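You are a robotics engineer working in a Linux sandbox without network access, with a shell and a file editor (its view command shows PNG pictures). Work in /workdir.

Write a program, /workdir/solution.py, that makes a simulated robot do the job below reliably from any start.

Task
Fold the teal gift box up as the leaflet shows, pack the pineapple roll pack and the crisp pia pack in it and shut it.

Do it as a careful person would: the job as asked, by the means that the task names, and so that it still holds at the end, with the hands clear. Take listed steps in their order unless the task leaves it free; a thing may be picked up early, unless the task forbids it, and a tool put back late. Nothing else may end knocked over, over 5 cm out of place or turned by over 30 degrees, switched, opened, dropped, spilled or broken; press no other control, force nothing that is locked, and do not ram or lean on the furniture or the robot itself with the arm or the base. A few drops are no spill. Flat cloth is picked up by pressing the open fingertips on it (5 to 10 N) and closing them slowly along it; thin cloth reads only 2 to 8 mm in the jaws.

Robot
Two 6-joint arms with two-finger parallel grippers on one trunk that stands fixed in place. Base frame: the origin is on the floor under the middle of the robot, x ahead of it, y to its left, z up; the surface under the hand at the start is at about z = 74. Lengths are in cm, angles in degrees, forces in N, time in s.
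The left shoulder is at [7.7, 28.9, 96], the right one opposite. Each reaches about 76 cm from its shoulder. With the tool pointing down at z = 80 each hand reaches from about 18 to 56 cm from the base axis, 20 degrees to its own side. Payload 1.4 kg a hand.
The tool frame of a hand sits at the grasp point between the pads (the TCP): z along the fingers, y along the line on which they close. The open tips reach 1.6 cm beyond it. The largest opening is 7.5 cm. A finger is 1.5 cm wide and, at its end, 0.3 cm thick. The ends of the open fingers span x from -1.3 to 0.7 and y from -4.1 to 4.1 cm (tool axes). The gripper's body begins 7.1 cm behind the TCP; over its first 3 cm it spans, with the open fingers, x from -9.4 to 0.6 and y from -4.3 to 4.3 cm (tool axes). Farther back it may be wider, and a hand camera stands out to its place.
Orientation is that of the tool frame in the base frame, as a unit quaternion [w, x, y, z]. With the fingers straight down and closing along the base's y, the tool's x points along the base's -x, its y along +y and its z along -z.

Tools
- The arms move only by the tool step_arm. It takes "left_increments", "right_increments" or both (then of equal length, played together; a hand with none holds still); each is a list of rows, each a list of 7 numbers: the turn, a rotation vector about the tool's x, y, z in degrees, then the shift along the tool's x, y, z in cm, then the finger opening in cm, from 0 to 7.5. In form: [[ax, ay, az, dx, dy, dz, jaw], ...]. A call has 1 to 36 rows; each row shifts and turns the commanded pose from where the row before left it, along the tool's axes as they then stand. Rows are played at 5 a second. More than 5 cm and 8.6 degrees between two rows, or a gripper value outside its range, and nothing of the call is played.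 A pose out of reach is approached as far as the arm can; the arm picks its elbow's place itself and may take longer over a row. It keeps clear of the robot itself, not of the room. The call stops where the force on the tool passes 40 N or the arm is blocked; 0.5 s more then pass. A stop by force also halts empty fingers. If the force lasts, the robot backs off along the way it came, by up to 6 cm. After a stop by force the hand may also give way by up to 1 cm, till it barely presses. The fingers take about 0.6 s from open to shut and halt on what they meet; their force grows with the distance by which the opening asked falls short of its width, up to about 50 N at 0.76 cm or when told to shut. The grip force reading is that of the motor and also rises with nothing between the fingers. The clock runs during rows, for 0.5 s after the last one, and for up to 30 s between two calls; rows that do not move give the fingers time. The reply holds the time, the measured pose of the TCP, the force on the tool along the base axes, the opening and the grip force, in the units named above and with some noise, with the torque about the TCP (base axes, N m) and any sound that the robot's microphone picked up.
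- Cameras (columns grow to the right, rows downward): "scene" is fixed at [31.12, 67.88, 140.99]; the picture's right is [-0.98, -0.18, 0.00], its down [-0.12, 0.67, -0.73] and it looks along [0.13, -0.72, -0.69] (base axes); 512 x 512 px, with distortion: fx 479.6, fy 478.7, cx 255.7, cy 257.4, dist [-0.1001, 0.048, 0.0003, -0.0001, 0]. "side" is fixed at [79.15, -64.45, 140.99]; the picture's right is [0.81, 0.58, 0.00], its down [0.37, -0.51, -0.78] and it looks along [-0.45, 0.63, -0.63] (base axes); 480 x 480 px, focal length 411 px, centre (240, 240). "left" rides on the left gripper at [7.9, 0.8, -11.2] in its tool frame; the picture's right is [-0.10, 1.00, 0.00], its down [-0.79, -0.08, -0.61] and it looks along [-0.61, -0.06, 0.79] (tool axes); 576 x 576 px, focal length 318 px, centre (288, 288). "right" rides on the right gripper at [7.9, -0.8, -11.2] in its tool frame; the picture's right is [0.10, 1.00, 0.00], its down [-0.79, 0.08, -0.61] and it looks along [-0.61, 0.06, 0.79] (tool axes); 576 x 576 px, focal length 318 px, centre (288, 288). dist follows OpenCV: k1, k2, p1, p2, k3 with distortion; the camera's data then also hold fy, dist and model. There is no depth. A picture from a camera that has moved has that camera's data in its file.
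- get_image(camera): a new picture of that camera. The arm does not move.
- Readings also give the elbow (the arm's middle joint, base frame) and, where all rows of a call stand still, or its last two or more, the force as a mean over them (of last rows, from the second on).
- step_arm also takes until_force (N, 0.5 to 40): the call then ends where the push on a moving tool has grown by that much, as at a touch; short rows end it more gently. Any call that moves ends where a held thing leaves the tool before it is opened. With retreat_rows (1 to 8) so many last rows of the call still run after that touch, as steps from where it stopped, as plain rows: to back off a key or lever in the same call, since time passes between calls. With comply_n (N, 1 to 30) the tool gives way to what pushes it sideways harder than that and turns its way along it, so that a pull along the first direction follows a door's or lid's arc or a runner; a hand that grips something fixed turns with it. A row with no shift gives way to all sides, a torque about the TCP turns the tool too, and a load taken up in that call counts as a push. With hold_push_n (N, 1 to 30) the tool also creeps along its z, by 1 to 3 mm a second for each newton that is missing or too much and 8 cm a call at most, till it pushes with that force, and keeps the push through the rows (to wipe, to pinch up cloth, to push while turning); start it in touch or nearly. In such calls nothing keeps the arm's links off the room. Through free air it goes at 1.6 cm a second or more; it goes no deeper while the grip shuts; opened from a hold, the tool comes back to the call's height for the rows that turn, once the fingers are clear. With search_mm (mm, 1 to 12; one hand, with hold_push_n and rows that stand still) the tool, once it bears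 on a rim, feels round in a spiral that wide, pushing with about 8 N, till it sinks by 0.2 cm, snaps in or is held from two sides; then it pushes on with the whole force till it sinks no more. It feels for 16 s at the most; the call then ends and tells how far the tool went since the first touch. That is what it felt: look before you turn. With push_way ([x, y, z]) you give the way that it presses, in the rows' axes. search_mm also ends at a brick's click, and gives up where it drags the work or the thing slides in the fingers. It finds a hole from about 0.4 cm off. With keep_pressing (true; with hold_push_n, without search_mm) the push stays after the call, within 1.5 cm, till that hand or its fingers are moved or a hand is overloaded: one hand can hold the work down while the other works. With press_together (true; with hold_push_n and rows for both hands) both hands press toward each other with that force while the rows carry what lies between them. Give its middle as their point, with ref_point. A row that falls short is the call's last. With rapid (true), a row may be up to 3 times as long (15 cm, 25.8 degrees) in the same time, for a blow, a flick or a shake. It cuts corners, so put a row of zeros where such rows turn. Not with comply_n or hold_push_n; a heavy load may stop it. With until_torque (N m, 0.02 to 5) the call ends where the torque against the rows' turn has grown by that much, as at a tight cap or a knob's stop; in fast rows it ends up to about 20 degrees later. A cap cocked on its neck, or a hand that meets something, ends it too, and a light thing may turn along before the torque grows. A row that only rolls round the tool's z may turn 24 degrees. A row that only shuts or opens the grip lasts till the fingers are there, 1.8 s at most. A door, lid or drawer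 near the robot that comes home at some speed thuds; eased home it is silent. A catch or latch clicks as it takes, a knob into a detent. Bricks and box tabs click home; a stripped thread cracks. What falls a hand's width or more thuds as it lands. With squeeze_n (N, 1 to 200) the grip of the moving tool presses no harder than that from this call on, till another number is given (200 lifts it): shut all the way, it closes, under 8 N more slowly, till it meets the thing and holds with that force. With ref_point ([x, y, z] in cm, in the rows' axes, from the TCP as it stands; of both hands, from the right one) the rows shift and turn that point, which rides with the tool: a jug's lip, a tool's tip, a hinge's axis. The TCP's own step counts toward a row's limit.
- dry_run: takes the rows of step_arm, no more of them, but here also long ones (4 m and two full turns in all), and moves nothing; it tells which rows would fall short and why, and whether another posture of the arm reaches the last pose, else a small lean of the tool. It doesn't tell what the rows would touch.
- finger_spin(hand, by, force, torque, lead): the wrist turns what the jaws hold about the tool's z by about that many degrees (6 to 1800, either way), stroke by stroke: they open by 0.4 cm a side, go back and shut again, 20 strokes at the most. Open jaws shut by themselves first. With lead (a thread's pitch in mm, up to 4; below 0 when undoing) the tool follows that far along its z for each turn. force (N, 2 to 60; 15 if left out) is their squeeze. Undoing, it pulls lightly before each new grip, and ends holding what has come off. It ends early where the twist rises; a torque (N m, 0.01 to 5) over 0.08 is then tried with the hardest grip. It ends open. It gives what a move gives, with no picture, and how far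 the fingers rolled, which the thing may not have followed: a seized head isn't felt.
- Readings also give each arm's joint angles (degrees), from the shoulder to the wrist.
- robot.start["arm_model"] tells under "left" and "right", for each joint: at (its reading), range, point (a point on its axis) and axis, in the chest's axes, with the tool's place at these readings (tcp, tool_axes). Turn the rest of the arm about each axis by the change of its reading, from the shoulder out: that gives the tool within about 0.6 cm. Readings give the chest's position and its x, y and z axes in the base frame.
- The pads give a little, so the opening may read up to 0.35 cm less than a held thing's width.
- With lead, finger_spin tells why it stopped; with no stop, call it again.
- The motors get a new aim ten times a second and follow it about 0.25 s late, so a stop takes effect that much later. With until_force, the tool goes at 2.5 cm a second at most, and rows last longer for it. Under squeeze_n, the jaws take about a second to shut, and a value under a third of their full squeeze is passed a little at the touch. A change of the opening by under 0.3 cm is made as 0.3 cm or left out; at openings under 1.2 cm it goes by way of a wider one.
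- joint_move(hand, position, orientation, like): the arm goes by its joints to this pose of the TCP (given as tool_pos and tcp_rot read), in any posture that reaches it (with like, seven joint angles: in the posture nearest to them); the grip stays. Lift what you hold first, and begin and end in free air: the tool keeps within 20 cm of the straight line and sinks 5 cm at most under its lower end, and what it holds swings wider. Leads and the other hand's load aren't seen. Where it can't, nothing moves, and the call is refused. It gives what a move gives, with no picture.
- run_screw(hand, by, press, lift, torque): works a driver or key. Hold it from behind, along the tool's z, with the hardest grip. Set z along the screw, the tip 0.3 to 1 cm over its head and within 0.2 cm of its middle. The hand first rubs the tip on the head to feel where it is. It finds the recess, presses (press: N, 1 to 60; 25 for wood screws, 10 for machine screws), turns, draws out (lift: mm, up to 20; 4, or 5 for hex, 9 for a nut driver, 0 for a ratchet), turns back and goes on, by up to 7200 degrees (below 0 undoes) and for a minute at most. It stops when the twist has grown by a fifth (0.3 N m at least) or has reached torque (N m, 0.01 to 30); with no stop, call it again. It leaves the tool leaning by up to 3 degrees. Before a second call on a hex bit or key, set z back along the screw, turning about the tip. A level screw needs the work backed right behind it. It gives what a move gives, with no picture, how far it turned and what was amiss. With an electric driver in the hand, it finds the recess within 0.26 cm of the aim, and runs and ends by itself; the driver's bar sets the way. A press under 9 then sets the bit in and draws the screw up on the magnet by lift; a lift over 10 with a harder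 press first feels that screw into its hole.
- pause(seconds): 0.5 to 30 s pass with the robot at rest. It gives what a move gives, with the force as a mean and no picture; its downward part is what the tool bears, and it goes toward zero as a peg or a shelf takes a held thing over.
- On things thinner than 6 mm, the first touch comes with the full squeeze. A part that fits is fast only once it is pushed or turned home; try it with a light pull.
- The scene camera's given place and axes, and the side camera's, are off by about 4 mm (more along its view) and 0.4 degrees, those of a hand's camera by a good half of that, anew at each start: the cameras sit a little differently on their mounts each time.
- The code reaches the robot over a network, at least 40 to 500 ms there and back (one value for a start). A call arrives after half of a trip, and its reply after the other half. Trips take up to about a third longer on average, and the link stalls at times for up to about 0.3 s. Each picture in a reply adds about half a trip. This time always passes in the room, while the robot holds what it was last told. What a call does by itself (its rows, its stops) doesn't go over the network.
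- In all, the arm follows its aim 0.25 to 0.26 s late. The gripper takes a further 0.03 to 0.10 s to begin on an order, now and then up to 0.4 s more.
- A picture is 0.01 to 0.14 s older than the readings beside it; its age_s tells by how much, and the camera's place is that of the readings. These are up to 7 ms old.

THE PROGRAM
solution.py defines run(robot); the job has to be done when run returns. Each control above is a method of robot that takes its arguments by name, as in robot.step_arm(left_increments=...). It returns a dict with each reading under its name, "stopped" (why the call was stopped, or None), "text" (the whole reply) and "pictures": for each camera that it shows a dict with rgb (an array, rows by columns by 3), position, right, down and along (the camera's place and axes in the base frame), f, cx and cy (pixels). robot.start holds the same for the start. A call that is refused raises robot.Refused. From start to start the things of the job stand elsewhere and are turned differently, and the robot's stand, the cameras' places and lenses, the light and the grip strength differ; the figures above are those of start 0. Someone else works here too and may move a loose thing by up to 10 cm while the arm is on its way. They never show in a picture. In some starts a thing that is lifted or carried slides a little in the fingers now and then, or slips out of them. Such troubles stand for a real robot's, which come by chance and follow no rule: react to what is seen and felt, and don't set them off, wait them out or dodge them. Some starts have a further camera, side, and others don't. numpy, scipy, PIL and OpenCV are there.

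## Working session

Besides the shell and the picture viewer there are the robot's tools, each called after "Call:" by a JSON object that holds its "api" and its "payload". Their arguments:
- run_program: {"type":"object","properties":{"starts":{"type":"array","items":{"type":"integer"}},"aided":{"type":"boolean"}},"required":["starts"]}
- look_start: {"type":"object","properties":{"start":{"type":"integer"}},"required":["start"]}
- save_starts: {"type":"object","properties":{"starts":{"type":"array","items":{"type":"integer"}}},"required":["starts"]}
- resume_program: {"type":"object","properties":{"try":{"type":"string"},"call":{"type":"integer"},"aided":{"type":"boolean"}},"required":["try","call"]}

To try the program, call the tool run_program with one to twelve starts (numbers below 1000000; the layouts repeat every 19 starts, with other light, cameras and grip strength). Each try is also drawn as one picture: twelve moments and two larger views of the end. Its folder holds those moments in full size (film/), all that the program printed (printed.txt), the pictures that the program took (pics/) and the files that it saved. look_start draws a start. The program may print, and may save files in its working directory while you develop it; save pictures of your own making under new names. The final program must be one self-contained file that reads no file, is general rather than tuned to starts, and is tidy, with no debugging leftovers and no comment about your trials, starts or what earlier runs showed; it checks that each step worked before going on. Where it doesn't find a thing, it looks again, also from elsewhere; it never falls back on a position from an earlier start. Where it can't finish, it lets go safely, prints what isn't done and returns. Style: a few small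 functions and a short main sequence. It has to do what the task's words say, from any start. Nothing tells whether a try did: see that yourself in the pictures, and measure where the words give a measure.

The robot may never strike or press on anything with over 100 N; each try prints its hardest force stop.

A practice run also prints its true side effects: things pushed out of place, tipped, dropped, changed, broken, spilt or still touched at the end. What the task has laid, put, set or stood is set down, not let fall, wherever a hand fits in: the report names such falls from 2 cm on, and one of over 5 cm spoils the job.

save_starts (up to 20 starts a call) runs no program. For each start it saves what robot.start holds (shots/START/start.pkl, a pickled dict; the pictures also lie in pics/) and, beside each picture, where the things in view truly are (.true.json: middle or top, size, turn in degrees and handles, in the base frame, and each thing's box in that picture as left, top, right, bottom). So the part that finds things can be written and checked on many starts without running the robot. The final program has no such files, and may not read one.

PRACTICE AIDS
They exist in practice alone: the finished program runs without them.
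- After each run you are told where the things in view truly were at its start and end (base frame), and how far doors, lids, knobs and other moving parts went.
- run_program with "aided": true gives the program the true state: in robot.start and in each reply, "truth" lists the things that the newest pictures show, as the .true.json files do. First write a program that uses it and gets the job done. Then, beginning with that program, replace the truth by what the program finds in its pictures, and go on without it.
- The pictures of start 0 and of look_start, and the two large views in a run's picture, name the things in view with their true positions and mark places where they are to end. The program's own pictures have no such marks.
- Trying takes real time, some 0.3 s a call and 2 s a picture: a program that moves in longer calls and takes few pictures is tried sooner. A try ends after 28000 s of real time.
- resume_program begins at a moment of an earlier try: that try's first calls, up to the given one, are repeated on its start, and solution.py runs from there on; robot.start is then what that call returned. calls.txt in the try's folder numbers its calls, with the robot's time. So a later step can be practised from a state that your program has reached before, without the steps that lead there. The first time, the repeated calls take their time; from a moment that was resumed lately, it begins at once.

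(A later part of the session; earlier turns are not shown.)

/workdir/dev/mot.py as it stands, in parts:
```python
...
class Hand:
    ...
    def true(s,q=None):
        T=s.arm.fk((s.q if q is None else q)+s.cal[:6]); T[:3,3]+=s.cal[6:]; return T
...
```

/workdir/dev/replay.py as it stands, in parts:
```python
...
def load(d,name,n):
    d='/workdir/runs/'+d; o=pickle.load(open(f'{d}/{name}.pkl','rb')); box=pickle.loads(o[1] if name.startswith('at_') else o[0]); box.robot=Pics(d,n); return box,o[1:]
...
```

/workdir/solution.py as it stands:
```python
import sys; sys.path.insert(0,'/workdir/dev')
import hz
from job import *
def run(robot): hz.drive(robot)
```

```bash
cd /workdir; sed -n '/^class Box/,/^def /p' dev/sight.py; cat dev/fk.py
```

```text
class Box:
    """What is known of the box's place and creases and of the cameras' errors: a mean and its covariance."""
    ARM_ERROR = [1, .5, .6, 4, 2, 2.5, 1.8, .5, .4] + 3 * [.13] + 3 * [.22]
    STAND_ERROR = 3 * [.5] + 3 * [.45] + 3 * [0] + 3 * [.04] + 3 * [.03]

    def __init__(self, robot, hands):
        self.robot, self.hands = robot, {hand.side: hand for hand in hands}
        self.cameras = list(robot.start['pictures'])
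        self.mounts = {side: np.linalg.inv(hand.reading) @ View(side, robot.start['pictures'][side]).given for side, hand in self.hands.items()}
        self.given_mounts = dict(self.mounts)
        self.names = ['x', 'y', 'yaw', *FOLDS, *[(camera, i) for camera in self.cameras for i in range(15)]]
        self.prior = np.hstack([np.zeros(3 + len(FOLDS))] + [self.ARM_ERROR if camera in self.hands else self.STAND_ERROR for camera in self.cameras])
        self.state, self.covariance = np.zeros(len(self.names)), np.diag(self.prior ** 2)
        self.views, self.fixed, self.filled = [], set(), False

    def __getitem__(self, name):
        return self.state[self.names.index(name)]

    def spread(self, name):
        i = self.names.index(name)
        return np.sqrt(self.covariance[i, i])

    def doubt(self, name, spread, expected=None):
        """Forget what was seen of a number, which is now thought to be about as expected."""
        i = self.names.index(name)
        self.covariance[i] = self.covariance[:, i] = 0
        self.covariance[i, i] = spread ** 2
        self.state[i] = self.state[i] if expected is None else expected

    def fix(self, folds):
        """These creases are locked from now on."""
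        self.fixed |= set(folds)
        for name, angle in folds.items():
            self.doubt(name, 0, angle)

    @property
    def pose(self):
        return place(*self.state[:3])

    @property
    def folds(self):
        return dict(zip(FOLDS, self.state[3:]))

    def height(self, name):
        """How high the middle of a panel stands over the table."""
        return apply(panel_pose(name, self.folds), (*np.mean(PANELS[name][3], 0), CARD / 2))[2]

    def holds(self, pose):
        """Whether a place lies over the box's base."""
        return (np.abs(np.linalg.inv(self.pose) @ pose)[:2, 3] < (6, 8)).all()

    def rims(self, state):
        return box_rims(place(*state[:3]), dict(zip(FOLDS, state[3:])))

    def camera_pose(self, view, state):
        error, slop = np.split(state[self.names.index((view.camera, 0)):][:15], [9])
        if view.camera in self.hands:
            return self.hands[view.camera].true_pose(view.joints, error) @ self.mounts[view.camera] @ twist(slop)
        return view.given @ twist(error) @ twist(slop)

    def view(self, camera, picture=None):
        view = View(camera, picture or self.robot.get_image(camera=camera)['pictures'][camera])
        if camera in self.hands:
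            hand = self.hands[camera]
            view.joints = hand.invert(view.given @ np.linalg.inv(self.given_mounts[camera]), hand.joints)[0]
        strain = 4 if camera in self.hands and self.hands[camera].push.any() else 1
        for i in range(9, 15):
            self.doubt((camera, i), strain * self.prior[self.names.index((camera, i))], 0)
        view.pose = self.camera_pose(view, self.state)
        contents = [apply(self.pose, (0, 0, 2))] if self.filled else []
        view.sort_pixels(np.vstack([hand.links() for side, hand in self.hands.items() if side != camera] + contents))
        return view

    def search(self, views, reach, sweep):
        """Try places and turns of the box all about, and take the one that covers the most card."""
        for view in views:
            view.pose = self.camera_pose(view, self.state)
        inner = box_rims(np.eye(4), self.folds)[0]
        inner = np.vstack([.7 * inner[RIM_PANEL == i] + .3 * inner[RIM_PANEL == i].mean(0) for i in range(len(PANELS))])[::5]
        for step, reach, sweep in (2.5, reach, sweep), (.8, 3, 12):
            shifts = np.mgrid[-reach:reach + .1:step, -reach:reach + .1:step, 0:1].reshape(3, -1).T
            turns, scores = np.arange(-sweep, sweep + 1, 4 * step), []
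            for yaw in turns:
                points = apply(place(*self.state[:3] + (0, 0, yaw)), inner) + shifts[:, None]
                scores.append(sum(sample(view.coarse, view.project(points)[0] / SHRINK).sum(1) for view in views))
            best_turn, best_shift = np.unravel_index(np.argmax(scores), np.shape(scores))
            self.state[:3] += (*shifts[best_shift, :2], turns[best_turn])

    def scan(self, views):
        """A rough fit by area, one doubtful number after the other."""
        spreads = np.sqrt(np.diag(self.covariance))
        doubtful = [i for i in np.argsort(-spreads) if i < 3 + len(FOLDS) and spreads[i] > (.5 if i < 2 else 2 if i == 2 else 5)]

        def merit(state):
            rims = self.rims(state)
            return sum(view.covered(rims).sum() for view in views) - (((state - self.state)[doubtful] / spreads[doubtful]) ** 2).sum() / 2

        state = self.state.copy()
        for steps in np.linspace(-3, 3, 9), np.linspace(-1.2, 1.2, 7), np.linspace(-.4, .4, 5):
            for i in doubtful:
                state = max(state + np.outer(steps * spreads[i], np.eye(len(state))[i]), key=merit)
        return state

    def offsets(self, views, matches, state):
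        """How far each matched point of the outline lies outside its edge, in units of the edge's noise."""
        rims = self.rims(state)
        return np.hstack([((view.faces([part[numbers] for part in rims], self.camera_pose(view, state))[0] - edges) * normals).sum(1) / noise
                          for view, (numbers, edges, normals, noise) in zip(views, matches)])

    def fit(self, views, reaches=(16, 10, 6, 4, 3)):
        """Weigh the pictures' edges against what was known before."""
        live = np.flatnonzero(np.diag(self.covariance) > 0)
        known, state = np.linalg.inv(self.covariance[np.ix_(live, live)]), self.scan(views)
        for reach in reaches:
            rims = self.rims(state)
            for view in views:
                view.pose = self.camera_pose(view, state)
            matches = [view.match(rims, reach) for view in views]
            offsets = self.offsets(views, matches, state)
            slope = np.array([self.offsets(views, matches, state + .01 * unit) - offsets for unit in np.eye(len(state))[live]]).T / .01
            change = np.zeros(len(live))
            for _ in range(6):
                weighted = slope.T * .25 / (1 + ((offsets + slope @ change) / (reach / 5)) ** 2)
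                information = weighted @ slope + known
                change = -np.linalg.solve(information, weighted @ offsets + known @ (state - self.state)[live])
            state[live] += change
        self.state, self.covariance[np.ix_(live, live)] = state, np.linalg.inv(information)

    def cover(self, state):
        rims = self.rims(state)
        return sum(view.covered(rims).sum() for view in self.views)

    def fits(self):
        """Whether the box covers card, and little else, in the last pictures."""
        evidence = np.hstack([view.covered(self.rims(self.state)) for view in self.views])
        return evidence.sum() > max(.7 * np.abs(evidence).sum(), 60)

    def photograph(self, cameras=None):
        self.views = [self.view(camera) for camera in cameras or self.cameras]

    def look(self, expected=None, loose=1., creep=2., reaches=(16, 10, 6, 4, 3), cameras=None):
        """Measure the box anew. It may have slid, its creases may have crept, and some should now be as expected."""
        self.photograph(cameras)
        expected = expected or {}
        for name in set(FOLDS) - self.fixed:
            self.doubt(name, 15 if name in expected else creep, expected.get(name))
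        for name, spread in SLIDE.items() if loose else ():
            self.doubt(name, loose * spread, expected.get(name))
        before = self.state.copy(), self.covariance.copy()
        self.fit(self.views, reaches)
        if not self.fits():
            near = self.state, self.covariance
            self.state, self.covariance = before
            self.search(self.views, 12.5, 40)
            for name, spread in SLIDE.items():
                self.doubt(name, spread)
            self.fit(self.views, reaches)
            if self.cover(self.state) < self.cover(near[0]) + 20:
                self.state, self.covariance = near

    def measure(self, name):
        """Check the angle of a flap that may stand before other card, by the bare brown of its cut edge."""
        points, ways = along_outline(np.array([(x, y, CARD / 2) for x, y in PANELS[name][3]]), .4)
        across = points[:, None] + np.cross(ways, EZ)[:, None] * np.array([.8, .3, .15, 0, -.15, -.3])[:, None]

        def brown(view, angle):
            pixels = view.project(apply(self.pose @ panel_pose(name, {**self.folds, name: angle}), across))[0]
            tint = sample(view.red, pixels) / np.maximum(sample(view.green, pixels), 1)
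            return np.clip(tint[:, 1:].max(1) - tint[:, 0] - .06, 0, .2) @ (sample(view.evidence, pixels[:, 0]) > .5)

        def merit(angle):
            rims = box_rims(self.pose, {**self.folds, name: angle})
            return sum(brown(view, angle) + .3 * view.covered(rims).sum() for view in self.views)

        best = max(range(-25, 125, 3), key=merit)
        if abs(best - self[name]) > 10:
            self.doubt(name, 3, best)

    def calibrate_hands(self, final=False):
        """Hand what is known of the arms' errors over to them."""
        for side, hand in self.hands.items():
            hand.error = np.array([self[side, i] for i in range(9)])
            hand.goal = hand.true_pose(hand.aim)
            for i in range(9 * final):
                self.doubt((side, i), 0)


def pack_evidence(view, colour):
"""dev/py dev/fk.py [layouts]: runs job.STEPS on a kinematic stand-in with random arm errors"""
import sys,pickle,glob,json,traceback
from geo import between
import job,sight
from job import *
np.set_printoptions(precision=1,suppress=True,linewidth=220)
def caller(): return next((f'{f.name}:{f.lineno}' for f in traceback.extract_stack()[::-1] if f.filename.endswith('job.py') and not f.name.startswith('<')),'')
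class Fake:
    Refused=RuntimeError
    def __init__(s,n,seed):
        s.start=pickle.load(open(f'/workdir/shots/{n}/start.pkl','rb')); s.T={t['name']:t for f in glob.glob(f'/workdir/shots/{n}/pics/*.true.json') for t in json.load(open(f))['things']}
        L=Hand(s,'left'); s.H=dict(left=L,right=L.other); s.cmd={k:H.sent for k,H in s.H.items()}; s.q={k:H.joints for k,H in s.H.items()}; s.w={}; s.clock=0; rng=np.random.default_rng(seed); s.held=None; s.squeeze=200
        s.packs={c:place(*s.T[m]['centre'][:2],s.T[m]['yaw']) for c,m in PACKS.items()}
        for H in s.H.values():
            e=np.r_[np.clip(rng.normal(size=6),-2,2)*[.7,.2,.4,3.2,1.6,2],0,0,0]; H.error=e; e[6:]=H.reading[:3,3]-H.true_pose()[:3,3]+rng.normal(size=3)*.3; H.rebase()
    def warn(s,k,v): s.w.setdefault(caller()+' '+k,round(float(v),1))
    def pause(s,seconds): s.clock+=seconds
    def step_arm(s,**kw):
        r={'stopped':None,'text':'heard: click, click'}; s.squeeze=kw.get('squeeze_n',s.squeeze); N=0
        for k,H in s.H.items():
            rows=kw.get(k+'_increments',[]); N=max(N,len(rows))
            for i,row in enumerate(rows):
                assert 0<=row[6]<=7.5
                s.cmd[k]=s.cmd[k]@frame(turn(row[:3],1),row[3:6]); s.q[k],m=H.invert(s.cmd[k],s.q[k]); cam=apply(s.cmd[k],(7.9,0,-11.2)); j5=H.chain(s.q[k])[2][3]
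                if s.q[k][4]<9 or s.q[k][4]>171: s.warn(k[0]+' SING',s.q[k][4])
                if m>1: s.warn(k[0]+' MISS J%d'%(np.minimum(s.q[k]-H.low,H.high-s.q[k]).argmin()+1),m)
                if cam[0]<19 and cam[2]<88 and abs(cam[1])<45: s.warn(k[0]+' CAM',cam[0])
                if j5[0]<19.5 and j5[1]*H.sign<33: s.warn(k[0]+' WRIST',j5[0])
            if rows and (gap(H.true_pose(H.aim),H.goal)[0]>.25 or gap(H.true_pose(H.aim),H.goal)[1]>5) and 'survey' not in caller(): s.warn(k[0]+' off %.1f'%gap(H.true_pose(H.aim),H.goal)[0],gap(H.true_pose(H.aim),H.goal)[1])
            if rows and H.true_pose(H.aim)[2,3]<90 and apply(H.true_pose(H.aim),(8.7,0,-12.2))[2]<75.5: s.warn(k[0]+' camlow',apply(H.true_pose(H.aim),(8.7,0,-12.2))[2]-74)
            T=H.chain(H.aim)[0]; x,y,z,w=Rotation.from_matrix(T[:3,:3]).as_quat(); width=H.jaw
            if H.jaw<5.2:
                near=[c for c,p in s.packs.items() if s.held==(k,c) or np.linalg.norm(p[:3,3]-H.true_pose(H.aim)[:3,3])<3.5]; width=max(.2,H.jaw) if s.squeeze>9 else 6
                if near and (H.jaw>3 or s.squeeze<2): s.held=k,near[0]; width=5; s.packs[near[0]]=place(*apply(H.true_pose(H.aim),TIP)[:2]+(1.4,0),0)
            elif s.held and s.held[0]==k: s.held=None
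            r.update({k+'_tool_pos':T[:3,3],k+'_tcp_rot':[w,x,y,z],k+'_joint angles':np.insert(H.aim,2,0),k+'_width':width,k+'_gripper_force':3})
        L,R=s.H.values()
        if gap(L.goal,R.goal)[0]<22:
            d=between(L.goal,L.jaw,R.goal,R.jaw)
            if d<2: s.warn('hands',d)
        s.clock+=.2*N+.8; return r
def look(box,expected=None,**k):
    box.robot.clock+=2
    for n,v in (expected or {}).items(): box.doubt(n,1,26 if n=='front' and v<26 else 100 if (n,v)==('tuck',90) else v)
Box.measure=lambda *a:None; Hand.level=lambda *a:None; Box.look=look; Box.photograph=lambda *a:None; Box.fits=lambda b:True; Box.search=lambda *a:None; Box.calibrate_hands=lambda *a,**k:None
def insist(box,task,done,action,*hands,tries=4):
    for _ in range(2):
        if done(): return
        action(box,*hands)
    if not done(): print('  not done:',task)
job.insist=insist
def one(n,seed):
    F=Fake(n,seed); box=Box(F,F.H.values()); t=F.T['teal gift box']; job.find_pack=lambda v,c,*a,**k:F.packs[c]; job.fit_pack=lambda v,c,p,*a,**k:p; job.finger_mount=lambda v,m:m
    def search(*a): box.state[:3]=*t['centre'][:2],t['yaw']+90
    box.search=search; box.view=lambda *a:type('V',(),{'camera':''})
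    for f,_ in job.STEPS:
        try: f(box,*F.H.values())
        except Trouble as e: print('  STOP',[f'{t.name}:{t.lineno}' for t in traceback.extract_tb(e.__traceback__) if t.filename.endswith('job.py')][-1],e); break
    print(n,f't={F.clock:.0f}','dq4',[round(float(H.error[3])) for H in F.H.values()],F.w,flush=True)
if __name__=='__main__':
    from multiprocessing import Pool
    Pool(2).starmap(one,[(n%19,n) for n in (map(int,sys.argv[1:]) if len(sys.argv)>1 else range(19))])
```

```bash
cd /workdir; cp dev/job.py dev/job_134.py; cp dev/sight.py dev/sight_134.py; sed -n 310,362p dev/job.py; cat dev/hz.py | head -80; cat dev/ed.py; cat dev/build.py; ls runs | tail -12
```

```text
    def lift(box, *hands):
        pry(box, left, 'left wing', (18.3, 12.35), EY, 0, 30, 38, .65)
        lift_back(box, *hands)

    insist(box, 'lift the back wall', lambda: box['back'] > 30, lift, left, right)
    carry(box, left, 35.7)
    pry_front(box)
    for hand in right, left:
        pry(box, hand, hand.side + ' inner', (1, 20.9 * hand.sign), hand.sign * EY, 0, 15, 42, .75)


def twist_wall(box, hand, wall, grip, bend, least, leave):
    """Take a wall by its ear and hold it bent far over, until it stays standing."""
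    ear = f'{hand.side} {wall} ear'

    def at(angle, out=0., sink=0., bent=None):
        bent = np.interp(angle, (40, 90, 157), (bend, 0, -22)) if bent is None else bent
        return moved(pose @ panel_pose(ear, {wall: angle, ear: bent}) @ moved(grip, y=hand.sign * out), z=-sink)

    def near(out):
        return hand_at(apply(at(max(box[wall], 27), out, bent=box[ear]), TIP), at(first)[:3, :3])

    pose, first = box.pose, max(box[wall], 41)
    hand.move(moved(at(75, 6), z=4), moved(near(3.5), z=2), jaw=2.6, squeeze=200, rest=3)
    box.look()
    pose = box.pose
    hand.move(near(3.5), step=1)
    hand.settle(.2, 2)
    hand.move(near(0), step=1)
    hand.settle(.3, 1)
    for dwell in 20, 30, 30:
        clamp(hand, ear, 30)
        hand.move(*[at(angle, sink=.2) for angle in np.linspace(first, 157, 14)], push=-3 * EZ)
        hand.settle(.2, 1)
        box.robot.pause(seconds=dwell)
        first = least + 2
        hand.move(*[at(angle, sink=.2) for angle in np.linspace(157, first, 8)[1:]], push=-EZ)
        hand.move(at(first), jaw=3.2, rest=4)
        box.look({wall: first, f'left {wall} ear': -10, f'right {wall} ear': -10})
        if box[wall] > least:
            break
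    hand.grip(0, 30)
    hand.move(at(leave, sink=.2, bent=-5), push=-3 * EZ, step=1)
    hand.grip(2.6)
    hand.move(at(leave, 4, bent=-5), moved(at(leave, 6, bent=-5), z=5))
    withdraw(hand)
    box.look({wall: leave})


def raise_walls(box, left, right):
    insist(box, 'stand the back wall up', lambda: box['back'] > 70,
           lambda box, hand: twist_wall(box, hand, 'back', pinch(hand, 9.35, 11.2, 58), 18, 76, 82), right)
    carry(box, left, 42.7)
"""dev harness: logs every call and look, saves states for resuming"""
import sys,glob,pickle,os,traceback,time; sys.path.insert(0,'/workdir/dev')
import job
from job import *
np.set_printoptions(precision=2,suppress=True,linewidth=220)
SHORT={'front':'F','back':'B','left front ear':'LFe','right front ear':'RFe','left back ear':'LBe','right back ear':'RBe','left outer':'LO','left top':'LT','left inner':'LI','right outer':'RO','right top':'RT','right inner':'RI','lid':'lid','left wing':'LW','right wing':'RW','tuck':'tk'}
def short(n):
    n=n[14:].replace('wall top','top').replace(' wall','').replace('lid wing','wing').replace(' flap',''); return SHORT.get(n)
def caller():
    S=[f for f in traceback.extract_stack() if f.filename.endswith(('job.py','solution.py')) and f.name not in('run','insist','<lambda>','<dictcomp>','<genexpr>')]
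    return '>'.join(f.name for f in S[-2:])+(f':{S[-1].lineno}' if S else '')
class Spy:
    def __init__(s,robot): s._r=robot; s.start=robot.start; s.Refused=robot.Refused; s.n=0; s.box=None; s.ang={}; s.shown={}; s.tb=None; s.packs={}; s.out=open('log.txt','a'); s.clock=0; s.take(robot.start)
    def take(s,r):
        for t in r.get('truth') or []:
            n=t['name']
            if n=='teal gift box': s.tb=np.array([*t['centre'][:2],(t['yaw']+270)%360-180,t['tilt']]); s.fresh=True
            elif 'pack' in n: s.packs[n[:5]]=np.array([*t['centre'],t['yaw'],t['tilt']])
            elif short(n): s.ang[short(n)]=t['now']
    def log(s,*a): print(*a,file=s.out,flush=True)
    def __getattr__(s,n):
        f=getattr(s._r,n)
        def g(**k):
            s.n+=1
            try: r=f(**k)
            except s.Refused as e: s.log(f'! #{s.n} REFUSED {caller()} {str(e)[:300]}'); s.n-=1; raise
            s.take(r); s.clock=r.get('clock',s.clock)
            if n=='step_arm':
                o=[]
                for side,H in s.box.hands.items():
                    H.read(r)
                    if side+'_increments' in k: pickle.dump((s.n,side,caller(),H.aim,H.joints,H.drag,H.trim,H.push,np.array(k[side+'_increments'])),open('kin.pkl','ab'))
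                    if side+'_increments' in k: o.append(f"{side[0].upper()} at {apply(np.linalg.inv(s.box.pose),H.tip()).round(1)} err {(H.tip()-apply(H.goal,TIP)).round(1)} w {H.width:.2f}/{H.squeeze:.0f} F {np.round(r[side+'_contact_force'])} gap {gap(H.sent,H.reading)[0]:.1f}")
                s.log(f'  {s.n} {s.clock} {caller()}',*o,*[l for l in r['text'].split('\n') if l.startswith('heard')])
                if r['stopped'] or 'short' in r['text']: s.log(f'! #{s.n} {caller()}',r['stopped'],[l[:300] for l in r['text'].split('\n') if 'short' in l])
                if DEEP and any(d in caller() for d in DEEP): s.peek()
            return r
        return g
    def peek(s):
        s.ang={}; s.get_image(camera='side' if 'side' in s.box.cameras else 'scene'); s.log('      true',s.tb,' '.join(f'{k}={s.ang[k]:.0f}' for k in SHORT.values() if k in s.ang and abs(s.ang[k]-s.shown.get(k,0))>1)); s.shown.update({k:v for k,v in s.ang.items() if abs(v-s.shown.get(k,0))>1})
DEEP=()
def dump(box):
    keep=box.robot,box.views; box.views=[]
    for o in (box,*box.hands.values()): o.robot=None
    b=pickle.dumps(box); box.views=keep[1]
    for o in (box,*box.hands.values()): o.robot=keep[0]
    return b
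_look=Box.look
def look(box,*a,**k):
    s=box.robot; s.ang={}; s.fresh=False; pickle.dump((dump(box),a,{n:(list(v) if n=='cameras' else v) for n,v in k.items()}),open(f'pre{s.n+1}.pkl','wb')); n=s.n+1; _look(box,*a,**k)
    ev=np.hstack([v.covered(box.rims(box.state)) for v in box.views]); F=box.folds; o=[]
    for name,sh in SHORT.items():
        t=s.ang.get(sh)
        if name in box.fixed and abs((t or F[name])-F[name])<4: continue
        if abs(F[name])>3.5 or abs(t or 0)>3.5: o.append(f"{sh}={F[name]:.0f}"+('?' if box.spread(name)>5 else '')+('' if t is None else f'/{t:.0f}' if abs(t-F[name])>2.5 else '.'))
    s.log(f"#{n} {caller()} {box.state[:3].round(1)} d{(box.state[:3]-s.tb[:3]).round(1) if s.fresh else ''}"+(f' tilt {s.tb[3]}' if s.fresh and s.tb[3]>1 else '')+f" q{ev.sum()/(abs(ev).sum()+1e-9):.2f}",*o)
Box.look=look
def wrap(name):
    f=getattr(job,name)
    def g(views,colour,*a,**k):
        p=f(views,colour,*a,**k); s=SPY[0]
        s.log(f'#{s.n} {caller()} {name} {colour}',None if p is None else np.r_[p[:3,3],np.degrees(np.arctan2(p[1,0],p[0,0]))].round(1),'true',s.packs.get('pinea' if colour=='yellow' else 'crisp')); return p
    setattr(job,name,g)
wrap('find_pack'); wrap('fit_pack'); SPY=[None]
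def drive(robot,steps=None,parent=None,first=None,deep=(),at=None):
    """parent: run number; resumes at the step named first"""
    global DEEP; DEEP=deep
    s=SPY[0]=Spy(robot); steps=steps or [f for f,_ in job.STEPS]; start=os.getcwd().split('_')[-1]
    if parent:
        d=f'/workdir/runs/{parent}_{start}/'
        s.n,b=(at-1,pickle.load(open(d+f'pre{at}.pkl','rb'))[0]) if at else pickle.load(open(d+f'at_{first}.pkl','rb')); box=pickle.loads(b)
        for o in (box,*box.hands.values()): o.robot=s
        L,R=box.hands.values(); L.other,R.other=R,L
        for H in L,R: H.__dict__.setdefault('levelled',0.); H.clicks=0; H.astray=False
        box.__dict__.setdefault('fixed',set()); box.__dict__.setdefault('filled',False)
        names=[f.__name__ for f in steps]; steps=steps[names.index(first) if first in names else 0:]
    else: L=Hand(s,'left'); box=Box(s,[L,L.other])
    s.box=box
    for f in steps:
        pickle.dump((s.n,dump(box)),open(f'at_{f.__name__}.pkl','wb')); s.log(f'== {f.__name__} after call {s.n} t={s.clock}')
import re
class F:
    def __init__(s,n): s.p=f'/workdir/dev/{n}.py'; s.s=open(s.p).read()
    def __enter__(s): return s
    def __exit__(s,e,*a):
        if not e: open(s.p,'w').write(s.s)
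    def sub(s,a,b,n=1):
        assert s.s.count(a)>=1 and (n==0 or s.s.count(a)==n),(s.s.count(a),a); s.s=s.s.replace(a,b)
    def fn(s,name,new):
        m=re.search(rf'^def {name}\(.*?(?=^\S)',s.s+'\n#',re.S|re.M); assert m,name
        s.s=s.s[:m.start()]+(new.strip('\n')+'\n\n\n' if new.strip() else '')+s.s[m.end():]
import re
head='''"""Fold the teal gift box from its flat blank, put the two packs in and shut it.

The box is tracked by fitting a jointed model of the blank to the teal outline in all pictures. In the box's frame x runs
from the front wall to the lid, y to the left and z up from the table. Lengths are in cm, angles in degrees, forces in N.
"""
import re
from contextlib import suppress

import cv2
import numpy as np
from scipy.ndimage import map_coordinates
from scipy.optimize import lsq_linear
from scipy.spatial import cKDTree
from scipy.spatial.transform import Rotation
'''
parts=[]
for name,title in ('core','The arms'),('model','The blank'),('sight','Seeing'),('job','The job'):
    src=open(f'/workdir/dev/{name}.py').read()
    src=re.sub(r'^(import|from) .*\n','',src,flags=re.M).strip('\n')
    parts.append(f'# ---- {title} ----\n\n{src}\n')
open('/workdir/solution.py','w').write(head+'\n'+'\n\n'.join(parts))
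132_start6
133_start6
134_start36
134_start37
134_start38
134_start39
134_start40
134_start41
134_start42
134_start43
134_start44
134_start45
```

```bash
cd /workdir; cat dev/core.py; grep -n "would meet" runs/134_start41/*.txt | head -8 | cut -c1-400
```

```text
import re
from contextlib import suppress

import cv2
import numpy as np
from scipy.optimize import lsq_linear
from scipy.spatial.transform import Rotation

TABLE = 74.0
JOINTS = [0, 1, 3, 4, 5, 6]
STICTION = np.array([.42, .95, .88, .9, .7, .75])
SAG = np.array([0, -.15, -.17, 0, 0, 0])
STIFFNESS = np.array([75, 75, 75, 11, 10, 10.])
DOWN = np.diag([-1., 1, -1])
TIP = np.array([.6, 0, 1.3])
BULK = np.array([(7.9, 0, -11.2, 19.4), (0, 0, 0, 20.8)]  # points of the hand, each with the least x that clears the trunk
                + [(x, y, z, least) for x, z, least in ((0, 1, 17), (0, -7, 18.9), (-9.4, -8, 18.9)) for y in (-4.2, 4.2)])
OPEN = 7.5
EX, EY, EZ = np.eye(3)


class Trouble(Exception):
    """A step cannot be carried on."""


def turn(axis, degrees):
    return cv2.Rodrigues(np.radians(degrees) * np.asarray(axis, float))[0]


def turn_vector(rotation):
    return np.degrees(Rotation.from_matrix(rotation).as_rotvec())


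def frame(rotation=np.eye(3), origin=(0, 0, 0)):
    pose = np.eye(4)
    pose[:3, :3], pose[:3, 3] = rotation, origin
    return pose


def moved(pose, x=0., y=0., z=0.):
    return frame(origin=(x, y, z)) @ pose


def apply(pose, points):
    return np.asarray(points, float) @ pose[:3, :3].T + pose[:3, 3]


def gap(a, b):
    """Distance and angle between two poses."""
    cosine = (np.trace(a[:3, :3].T @ b[:3, :3]) - 1) / 2
    return np.linalg.norm(a[:3, 3] - b[:3, 3]), np.degrees(np.arccos(np.clip(cosine, -1, 1)))


def blend(a, b, share):
    twist = turn_vector(a[:3, :3].T @ b[:3, :3])
    return frame(a[:3, :3] @ turn(twist, share), a[:3, 3] + share * (b[:3, 3] - a[:3, 3]))


def attitude(heading, pitch=25, lean=0):
    """Fingers down, tilted to point along the heading by pitch and to its left by lean."""
    return turn(EZ, heading) @ turn(EX, lean) @ turn(EY, -pitch) @ DOWN


def hand_at(point, rotation, aside=0.):
    """The tool pose that puts the fingertip, or a point aside of it, at a point."""
    return frame(rotation, np.asarray(point, float) - rotation @ (TIP + aside * EY))


class Arm:
    """Kinematics of one arm, its calibration and what it was last told."""

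    def __init__(self, start, side):
        chest, model = np.array(start['chest position']), start['arm_model'][side]
        self.side, self.sign = side, 1 if side == 'left' else -1
        self.zero = np.array(model['at'])[JOINTS]
        self.low, self.high = (np.array(model['range'])[JOINTS] + [3, -3]).T
        self.low[2] = 22
        self.pivots = np.array(model['point'])[JOINTS] + chest
        axes = np.array(model['axis'])[JOINTS]
        self.axes = axes / np.linalg.norm(axes, axis=1)[:, None]
        self.home = frame(Rotation.from_matrix(np.array(model['tool_axes']).T).as_matrix(), model['tcp'] + chest)
        self.error, self.levelled = np.zeros(9), 0.
        self.jaw = OPEN
        self.read(start)
        self.sent = self.reading
        self.rebase()

    def chain(self, joints):
        link, axes, pivots = np.eye(4), [], []
        for axis, pivot, angle in zip(self.axes, self.pivots, joints - self.zero):
            axes.append(link[:3, :3] @ axis)
            pivots.append(apply(link, pivot))
            rotation = turn(axis, angle)
            link = link @ frame(rotation, pivot - rotation @ pivot)
        return link @ self.home, np.array(axes), np.array(pivots)

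    def invert(self, pose, joints, offset=0):
        limits = np.array([self.low, self.high]) + offset
        joints = np.clip(joints, *limits)
        for stride in 30 * .8 ** np.arange(25):
            now, axes, pivots = self.chain(joints)
            miss = np.r_[pose[:3, 3] - now[:3, 3], 7 * np.radians(turn_vector(pose[:3, :3] @ now[:3, :3].T))]
            if np.linalg.norm(miss) < .005:
                break
            slope = np.r_[np.cross(axes, now[:3, 3] - pivots).T, 7 * axes.T]
            joints = joints + lsq_linear(np.radians(slope), miss, np.clip(limits - joints, -stride, stride), 'bvls').x
        return joints, np.linalg.norm(miss)

    def droop(self, joints):
        """How far the hand's weight bends the wrist beyond its reading."""
        pose, axes, pivots = self.chain(joints)
        return .09 * np.cross(apply(pose, (-2, 0, -14)) - pivots[3], -EZ) @ axes[3] * np.eye(6)[3]

    def true_pose(self, joints=None, error=None):
        joints = self.joints if joints is None else joints
        error = self.error if error is None else error
        return frame(origin=error[6:]) @ self.chain(joints + error[:6] + self.droop(joints))[0]

    def solve(self, pose, near):
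        """The joint readings at which the tool truly has this pose, and by how much they miss it."""
        offset = self.error[:6] + self.droop(near)
        joints, miss = self.invert(frame(origin=-self.error[6:]) @ pose, near + offset, offset)
        return joints - self.error[:6] - self.droop(joints - offset), miss

    def leeway(self, pose):
        """The degrees left to the nearest joint's stop at a pose; below zero where it is out of reach or too near the trunk."""
        joints, miss = self.solve(pose, self.solve(pose, self.zero)[0])
        return min(*joints - self.low, *self.high - joints, 4 * self.room(joints)) - 8 * miss

    def room(self, joints):
        """How far hand, camera and wrist stay clear of the trunk."""
        pose, _, pivots = self.chain(joints)
        x, y, z = apply(pose, BULK[:, :3]).T
        return min(*x - BULK[:, 3] + np.maximum(np.abs(y) - 46, 0) + 4.8 * (z > 88.5), pivots[3, 0] - 19.9)

    def read(self, reply):
        w, x, y, z = reply[self.side + '_tcp_rot']
        self.reading = frame(Rotation.from_quat([x, y, z, w]).as_matrix(), reply[self.side + '_tool_pos'])
        self.joints = self.invert(self.reading, np.array(reply[self.side + '_joint angles'])[JOINTS])[0]
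        self.width, self.squeeze = reply[self.side + '_width'], reply[self.side + '_gripper_force']

    def rebase(self):
        """Carry on from where the arm stands."""
        self.aim, self.goal = self.joints, self.true_pose()
        self.drag, self.trim, self.push = np.zeros(6), np.zeros(6), np.zeros(3)

    def order(self):
        """The pose to command so that the soft joints come to their aim against friction and load."""
        pose, axes, pivots = self.chain(self.aim)
        torque = np.cross(axes, (apply(pose, TIP) - pivots) / 100) @ self.push
        joints = self.aim + self.drag + self.trim + SAG + np.degrees(torque / STIFFNESS)
        return moved(self.chain(joints)[0], x=max(-self.room(joints), 0))

    def orders(self, count=1):
        return count * [(self.order(), float(self.jaw))]

    def rows(self, pose, jaw):
        """Rows from the last commanded pose to this one."""
        start, self.sent = self.sent, pose
        distance, angle = gap(start, pose)
        count = int(max(distance / 4.8, angle / 8.3)) + 1
        twist, shift = turn_vector(start[:3, :3].T @ pose[:3, :3]) / count, (pose[:3, 3] - start[:3, 3]) / count
        return [[*twist.tolist(), *(shift @ start[:3, :3] @ turn(twist, i)).tolist(), jaw] for i in range(count)]

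    def links(self):
        """Points along the arm from the shoulder to the wrist."""
        pivots = self.chain(self.joints)[2]
        return np.vstack([np.linspace(pivots[i], pivots[i + 1], 7) for i in (1, 2)])

    def tip(self, aside=0.):
        return apply(self.true_pose(), TIP + aside * EY)

    def lag(self):
        return np.linalg.norm(self.tip() - apply(self.true_pose(self.aim), TIP))

    def level(self, height):
        """Correct the calibration by a touch: the fingertip stands at this height."""
        total = np.clip(self.levelled + height - self.tip()[2], -.35, .35)
        self.error[8] += total - self.levelled
        self.levelled = total
        self.goal = self.true_pose(self.aim)


class Hand(Arm):
    """An arm that moves."""

    def __init__(self, robot, side, other=None):
        super().__init__(robot.start, side)
        self.robot, self.clicks, self.astray = robot, 0, False
        self.other = other or Hand(robot, 'right' if side == 'left' else 'left', self)

    def plan(self, *poses, jaw=None, push=(0, 0, 0), step=3., swing=7., rest=1):
        """Orders through the poses, with an opening and a force to exert: one for all poses or one for each."""
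        pushes = np.broadcast_to(np.asarray(push, float), (len(poses), 3))
        jaws = np.broadcast_to(self.jaw if jaw is None else jaw, len(poses))
        way, aim, goal, force, opening = [], self.aim, self.goal, self.push, jaws[0]
        for pose, wanted, width in zip(poses, pushes, jaws):
            distance, angle = gap(goal, pose)
            travel = np.abs(self.solve(pose, aim)[0] - aim).max()
            count = int(max(distance / step, angle / swing, travel / step / 3.5, np.linalg.norm(wanted - force) / (4 if wanted.any() else 9))) + 1
            for share in np.arange(1, count + 1) / count:
                aim, miss = self.solve(blend(goal, pose, share), aim)
                if miss > 6:
                    raise Trouble(f'the {self.side} hand cannot reach {np.round(pose[:3, 3])}')
                way.append((aim, force + share * (wanted - force), opening + share * (width - opening)))
            goal, force, opening = pose, wanted, width
        self.goal, orders = goal, []
        for aim, self.push, self.jaw in way:
            self.drag = np.clip(self.drag + 10 * (aim - self.aim), -STICTION, STICTION)
            self.aim, self.trim = aim, self.trim * .7
            orders += self.orders()
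        return orders + self.orders(rest)

    def move(self, *poses, squeeze=None, **how):
        play({self: self.plan(*poses, **how)}, **({'squeeze_n': squeeze} if squeeze else {}))

    def settle(self, within=.15, tries=3, limit=2.):
        """Correct what friction and load have left of the way to the goal."""
        for _ in range(tries):
            if self.lag() < within:
                break
            if self.lag() > 5:
                raise Trouble(f'the {self.side} hand is caught')
            miss = self.aim - self.joints
            off = np.abs(miss) > [.08, .1, .1, .2, .2, .3]
            onward = miss * self.drag > .5 * np.abs(miss) * STICTION
            self.trim = np.clip(self.trim + off * miss * np.where(onward, 1, .4), -limit * 20 / STIFFNESS ** .6, limit * 20 / STIFFNESS ** .6)
            self.drag = np.where(off, np.sign(miss) * STICTION, self.drag)
            play({self: self.orders(2)})

    def grip(self, jaw, squeeze=200, rest=4):
        self.jaw = jaw
        play({self: self.orders(rest)}, squeeze_n=squeeze)

    def realign(self):
        """A row that falls short shifts the pose from which the rows count. This sets it again, in free air."""
        self.sent = self.order()
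        x, y, z, w = Rotation.from_matrix(self.sent[:3, :3]).as_quat()
        with suppress(self.robot.Refused):
            self.read(self.robot.joint_move(hand=self.side, position=self.sent[:3, 3].tolist(), orientation=[w, x, y, z],
                                            like=np.insert(self.aim, 2, 0).tolist()))
            self.astray = False


def play(plans, **options):
    """Play the orders of one hand or of both together."""
    robot, done, length = next(iter(plans)).robot, 0, max(map(len, plans.values()))
    while done < length:
        rows, owners, before = {hand: [] for hand in plans}, [], {hand: hand.sent for hand in plans}
        while done < length and len(owners) < 33:
            new = {hand: hand.rows(*orders[min(done, len(orders) - 1)]) for hand, orders in plans.items()}
            count = max(map(len, new.values()))
            for hand in plans:
                rows[hand] += new[hand] + (count - len(new[hand])) * [[0.] * 6 + new[hand][-1][6:]]
            done += 1
            owners += count * [done]
        try:
            reply = robot.step_arm(**{hand.side + '_increments': rows[hand] for hand in plans}, **options)
        except robot.Refused as refusal:
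            for hand in plans:
                hand.sent = before[hand]
            raise Trouble(str(refusal))
        lost = re.search(r'row (\d+).*held thing left', reply['stopped'] or '')
        short = re.search(r'short by ([\d.]+) cm and ([\d.]+) degrees', reply['text'])
        for hand in plans:
            hand.read(reply)
            hand.astray |= bool(short)
            if reply['stopped']:
                hand.sent = hand.reading
        hand.clicks = hand.other.clicks = hand.clicks + reply['text'].count('click')
        if reply['stopped'] and hand.other not in plans:
            hand.other.read(reply)
            hand.other.sent = hand.other.reading
            play({hand.other: hand.other.orders()})
        if lost:
            done = owners[int(lost[1]) - 1]
        elif reply['stopped'] or short and (float(short[1]) > .3 or float(short[2]) > 8):
            raise Trouble(reply['stopped'] or f'the arm fell {short[0]}')
runs/134_start41/log.txt:51:! #84 pry>lever:227 None ['left hand out of reach, approached as far as the arm can: row 14 (row 14: the arm would meet the other arm; short by 1.2 cm and 1.0 degrees)']
runs/134_start41/log.txt:54:! #86 pry>back_off:71 None ['left hand out of reach, approached as far as the arm can: row 2 (row 2: the arm would meet the other arm; short by 2.9 cm and 0.0 degrees)']
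runs/134_start41/log.txt:58:! #93 pry>lever:227 None ['left hand out of reach, approached as far as the arm can: row 14 (row 14: the arm would meet the other arm; short by 1.1 cm and 1.0 degrees)']
runs/134_start41/log.txt:61:! #95 pry>back_off:71 None ['left hand out of reach, approached as far as the arm can: row 1 (row 1: the arm would meet the other arm; short by 1.8 cm and 0.0 degrees)']
runs/134_start41/log.txt:65:! #102 pry>lever:227 None ['left hand out of reach, approached as far as the arm can: row 14 (row 14: the arm would meet the other arm; short by 1.0 cm and 1.0 degrees)']
runs/134_start41/log.txt:68:! #104 pry>back_off:71 None ['left hand out of reach, approached as far as the arm can: row 1 (row 1: the arm would meet the other arm; short by 1.5 cm and 0.0 degrees)']
runs/134_start41/log.txt:72:! #111 pry>lever:227 None ['left hand out of reach, approached as far as the arm can: row 14 (row 14: the arm would meet the other arm; short by 1.3 cm and 1.0 degrees)']
runs/134_start41/log.txt:75:! #113 pry>back_off:71 None ['left hand out of reach, approached as far as the arm can: row 2 (row 2: the arm would meet the other arm; short by 3.0 cm and 0.0 degrees)']
```

```bash
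cd /workdir; sed -n 40,58p runs/134_start41/log.txt | cut -c1-260; grep -h "set_up" runs/*_start3/log.txt runs/*_start22/log.txt | grep "^#" | tail -5 | cut -c1-200; cat dev/geo.py; dev/py - <<'E'
import json,glob
for n in range(19):
    T={t['name']:t for f in glob.glob(f'/workdir/shots/{n}/pics/*.true.json') for t in json.load(open(f))['things']}
    t=T['teal gift box']; print(n,[round(x,1) for x in t['centre'][:2]],round((t['yaw']+270)%360-180))
E
```

```text
  69 81.5 park>take_pack:156 L at [19.5 39.6  0.7] err [ 0.  -0.1  0.2] w 7.50/0 F [-0.  0.  1.] gap 1.3
  70 82.7 take_pack>grip_gently:136 L at [19.6 39.6  0.8] err [ 0.1 -0.1  0.3] w 5.80/0 F [-1. -0.  2.] gap 1.3
  71 84.6 take_pack>grip_gently:138 L at [19.6 39.5  0.8] err [ 0.1 -0.1  0.3] w 4.75/2 F [0. 1. 3.] gap 1.3
  72 87.5 park_packs>park:178 L at [ 9.8 53.7  2. ] err [-0.3  0.  -0.2] w 4.75/2 F [ 3.  1. -2.] gap 0.8
  73 89.2 park_packs>park:179 L at [ 9.7 53.7  0.7] err [-0.5  0.1  0. ] w 4.76/3 F [1. 0. 4.] gap 1.0
  74 91.8 park_packs>park:180 L at [ 9.7 53.6  0.7] err [-0.4 -0.1  0.1] w 7.45/0 F [ 1.  1. -0.] gap 1.0
  75 96.3 park>withdraw:52 L at [ 4.4 39.4 23. ] err [-0. -0. -0.] w 7.45/0 F [-2.  0. -3.] gap 0.4
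#79 parked>seek_pack:119 find_pack yellow [37.4 39.3 74.   1.8] true [37.8 39.4 74.9  1.   0. ]
== set_up after call 79 t=96.3
#80 set_up:248 [ 37.6 -14.3  11.8] d[ 0.   0.4 -0.2] q0.87
  84 102.5 pry>lever:227 L at [-8.6  4.   7.6] err [0.1 0.5 0.4] w 7.45/0 F [-3.  5. -1.] gap 0.9
! #84 pry>lever:227 None ['left hand out of reach, approached as far as the arm can: row 14 (row 14: the arm would meet the other arm; short by 1.2 cm and 1.0 degrees)']
  85 104.0 pry>back_off:71 L at [-8.4  5.   7.1] err [-0.   1.  -0.4] w 7.45/0 F [ 2. -5. -1.] gap 1.3
  86 105.2 pry>back_off:71 L at [-7.8  5.4 11. ] err [ 0.8  0.5 -2.4] w 7.45/0 F [-0. -1. -1.] gap 3.8
! #86 pry>back_off:71 None ['left hand out of reach, approached as far as the arm can: row 2 (row 2: the arm would meet the other arm; short by 2.9 cm and 0.0 degrees)']
  87 108.7 back_off>withdraw:52 L at [ 4.6 40.2 20.2] err [-0.1  1.  -2.8] w 7.45/0 F [-3.  0. -2.] gap 3.2
#89 pry_front>pry:237 [ 37.6 -14.3  11.8] d[ 0.   0.4 -0.2] q0.88
  93 114.7 pry>lever:227 L at [-8.8  4.1  7.8] err [-0.1  0.5  0.6] w 7.45/0 F [-3.  4.  0.] gap 1.0
! #93 pry>lever:227 None ['left hand out of reach, approached as far as the arm can: row 14 (row 14: the arm would meet the other arm; short by 1.1 cm and 1.0 degrees)']
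#75 set_up:242 [ 37.  -13.7  11.4] d[-0.7  0.4  0.4] q0.83
#123 set_up>shift_blank:194 [ 36.7 -13.8  11.5] d[-0.7  0.3  0.5] q0.88 F=24
#140 set_up>shift_blank:208 [34.5 -3.7  7.8] d[-0.8  0.3 -0.2] q0.86 F=24.
#145 set_up>shift_blank:194 [34.5 -3.7  7.8] d[-0.8  0.3 -0.2] q0.88 F=24
#157 set_up>shift_blank:208 [33.  -1.9  3. ] d[-0.7  0.3  0. ] q0.87 F=24
"""offline checks: hand cloud, clearances, drawings, fake robot"""
import sys,pickle; sys.path.insert(0,'/workdir/dev')
from model import *
np.set_printoptions(precision=1,suppress=True,linewidth=200)
def boxpts(lo,hi,d=.6):
    g=np.stack(np.meshgrid(*[np.linspace(a,b,max(2,int((b-a)/d)+1)) for a,b in zip(lo,hi)]),-1).reshape(-1,3); return g[((g==lo)|(g==hi)).any(1)]
def cloud(jaw,sign=1):
    C={}; F=[]
    for z in np.arange(1.6,-7.2,-.3):
        lo=np.interp(z,[-5.3,-3.3,-2,-.3,1.6],[-9.4,-6,-4,-2,-.3]); t=np.interp(z,[-7,1.6],[1.9,.3])
        for x in np.linspace(lo,.55,int((.55-lo)/.4)+2):
            for y in (0,t): F+=[(x,jaw/2+y,z),(x,-jaw/2-y,z)]
    F=np.array(F); C['tip']=F[F[:,2]>0]; C['finger']=F[F[:,2]<=0]
    C['body']=boxpts((-10,-4.3,-10.2),(.6,4.3,-7.1))
    C['motor']=np.array([(-4.7+3.3*np.cos(a),3.3*np.sin(a),z) for a in np.arange(0,6.28,.25) for z in np.arange(-24,-10,.7)])
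    c=np.array([7.9,.8*sign,-11.2]); C['cam']=np.r_[c+np.array([.8,0,-1])+boxpts((-1.3,)*3,(1.3,)*3),np.linspace((-1.5,0,-15),c+(.8,0,-1),20)]
    return C
def dist_panel(name,folds,P):
    Q=apply(np.linalg.inv(panel_pose(name,folds)),P); poly=np.array(PANELS[name][3],np.float32)
    a=poly[None]; b=np.roll(poly,-1,0)[None]; q=Q[:,None,:2]; t=np.clip(((q-a)*(b-a)).sum(2)/((b-a)**2).sum(2),0,1); d=np.linalg.norm(a+t[...,None]*(b-a)-q,axis=2).min(1)
    cr=((a[...,1]>q[...,1])!=(b[...,1]>q[...,1]))&(q[...,0]<(b-a)[...,0]*(q-a)[...,1]/((b-a)[...,1]+1e-9)+a[...,0]); d[cr.sum(1)%2==1]=0
    return np.hypot(d,Q[:,2]-.15)-.15
def clear(T,jaw,sign,folds,lim=1.):
    """T: hand in box frame"""
    out=[]
    for part,P in cloud(jaw,sign).items():
        P=apply(T,P)
        if P[:,2].min()<lim and part not in('tip','finger'): out.append(f'{part}/table {P[:,2].min():.1f}')
        for n in PANELS:
            if part in('tip','finger') and np.allclose(panel_pose(n,folds),np.eye(4)): continue
            d=dist_panel(n,folds,P).min()
            if d<lim: out.append(f'{part}/{n} {d:.1f}')
    return ', '.join(out)
def between(Ta,ja,Tb,jb):
    from scipy.spatial import cKDTree
    return cKDTree(apply(Ta,np.vstack(list(cloud(ja,1).values())))).query(apply(Tb,np.vstack(list(cloud(jb,-1).values()))))[0].min()
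ST=pickle.load(open('/workdir/shots/0/start.pkl','rb'))
ARM={s:Arm(ST,k) for s,k in((1,'left'),(-1,'right'))}
def reach(T,sign,push=(0,0,0)):
    """T in world"""
    A=ARM[sign]; q,m=A.invert(T,A.joints); q,m=A.invert(T,q); A.aim=q; A.push=np.array(push,float); O=A.order(); q2,m2=A.invert(O,q)
    cam=apply(O,(7.9,.8*sign,-11.2)); j5=A.chain(q2)[2][3]; marg=np.minimum(q2-A.low,A.high-q2)
    s=f'J{marg.argmin()+1} {marg.min():.0f}'+(f' MISS {max(m,m2):.1f}' if max(m,m2)>.2 else '')+(f' CAM {cam[0]:.1f}' if cam[0]<19.3 and cam[2]<88.5 else '')+(f' WRIST {j5[0]:.1f}' if j5[0]<19.5 and j5[1]*sign<33 else '')
    return s+(' gap %.1f'%gap(O,T)[0] if np.any(push) else '')
def draw(scenes,S=300,k=7.5):
    rows=[]
    for folds,hands in scenes:
        ims=[]
        for u,v,o in((EX,EZ,(0,10)),(-EY,EZ,(0,10)),(EX,EY,(0,0))):
            im=np.full((S,S,3),255,np.uint8); px=lambda P:np.c_[S/2+k*(P@u-o[0]),S/2-k*(P@v-o[1])].astype(np.int32)
            for T,jaw,sign in hands:
                for x,y in px(apply(T,np.vstack(list(cloud(jaw,sign).values())))): cv2.circle(im,(int(x),int(y)),1,(255,170,120) if sign>0 else (130,130,255),-1)
            for n,(_,_,_,poly) in PANELS.items(): cv2.polylines(im,[px(apply(panel_pose(n,folds),np.c_[poly,[.15]*len(poly)]))],True,(0,110,0),1,cv2.LINE_AA)
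            ims.append(im)
        rows.append(np.vstack(ims))
    cv2.imwrite('/tmp/a.png',np.hstack(rows))
def tube(a,b,r,d=.9):
    a,b=np.array(a,float),np.array(b,float); n=np.linalg.norm(b-a); z=(b-a)/n; x=np.cross(z,EX if abs(z[0])<.9 else EY); x/=np.linalg.norm(x); y=np.cross(z,x)
    A=np.arange(0,6.28,d/r); ring=np.outer(np.cos(A),x)+np.outer(np.sin(A),y)
    return np.vstack([a+t*z+r*ring for t in np.linspace(0,n,int(n/d)+2)]+[e+k*r*ring for e in (a,b) for k in (.3,.65)])
def links(A,q):
    T,ax,pv=A.chain(q); c=pv[5]+ax[5]*((pv[4]-pv[5])@ax[5]); o=pv[4]-c; o/=np.linalg.norm(o)
    return {'housing':tube(c+3*o,c+9.7*o,3.6),'wrist':tube(pv[3]-4*ax[3],pv[3]+4*ax[3],3.7),'forearm':tube(pv[3],pv[2]+5*EZ,3.7,1.5)}
def clear_all(box,T,jaw,sign,folds,lim=1.,skip=('tip',)):
    """T in world"""
    A=ARM[sign]; q=A.invert(T,A.invert(T,A.joints)[0])[0]; inv=np.linalg.inv(box); out=[]
    C={k:apply(inv@T,P) for k,P in cloud(jaw,sign).items()}; C.update({k:apply(inv,P) for k,P in links(A,q).items()})
    for part,P in C.items():
        if part in skip: continue
        if P[:,2].min()<lim and part not in('tip','finger'): out.append(f'{part}/table {P[:,2].min():.1f}')
        for n in PANELS:
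            if part in('tip','finger') and np.allclose(panel_pose(n,folds),np.eye(4)): continue
            d=dist_panel(n,folds,P).min()
            if d<lim: out.append(f'{part}/{n} {d:.1f}')
    return ', '.join(out+[reach(T,sign)])
TRAY={'back':89,'lid':1,'front':88,'left wing':14,'right wing':3,**{f'{s} {p}':a for s in('left','right') for p,a in(('front ear',90),('back ear',90),('outer',90),('top',82),('inner',97))}}
0 [40.6, -2.6] 13
1 [39.1, 0.4] -28
2 [33.9, 9.9] -10
3 [37.6, -14.7] 12
4 [29.0, -3.9] -36
5 [31.3, 11.2] 18
6 [41.7, -7.7] 7
7 [48.2, 6.4] -68
8 [27.5, -6.9] 22
9 [33.3, 14.0] -15
10 [32.6, 8.4] -6
11 [33.3, 8.8] 6
12 [32.6, -0.6] -54
13 [39.0, 6.1] 6
14 [43.9, 5.6] -18
15 [29.5, -0.8] -32
16 [29.3, 4.9] -9
17 [28.4, 9.1] -21
18 [28.0, 8.9] 22
```

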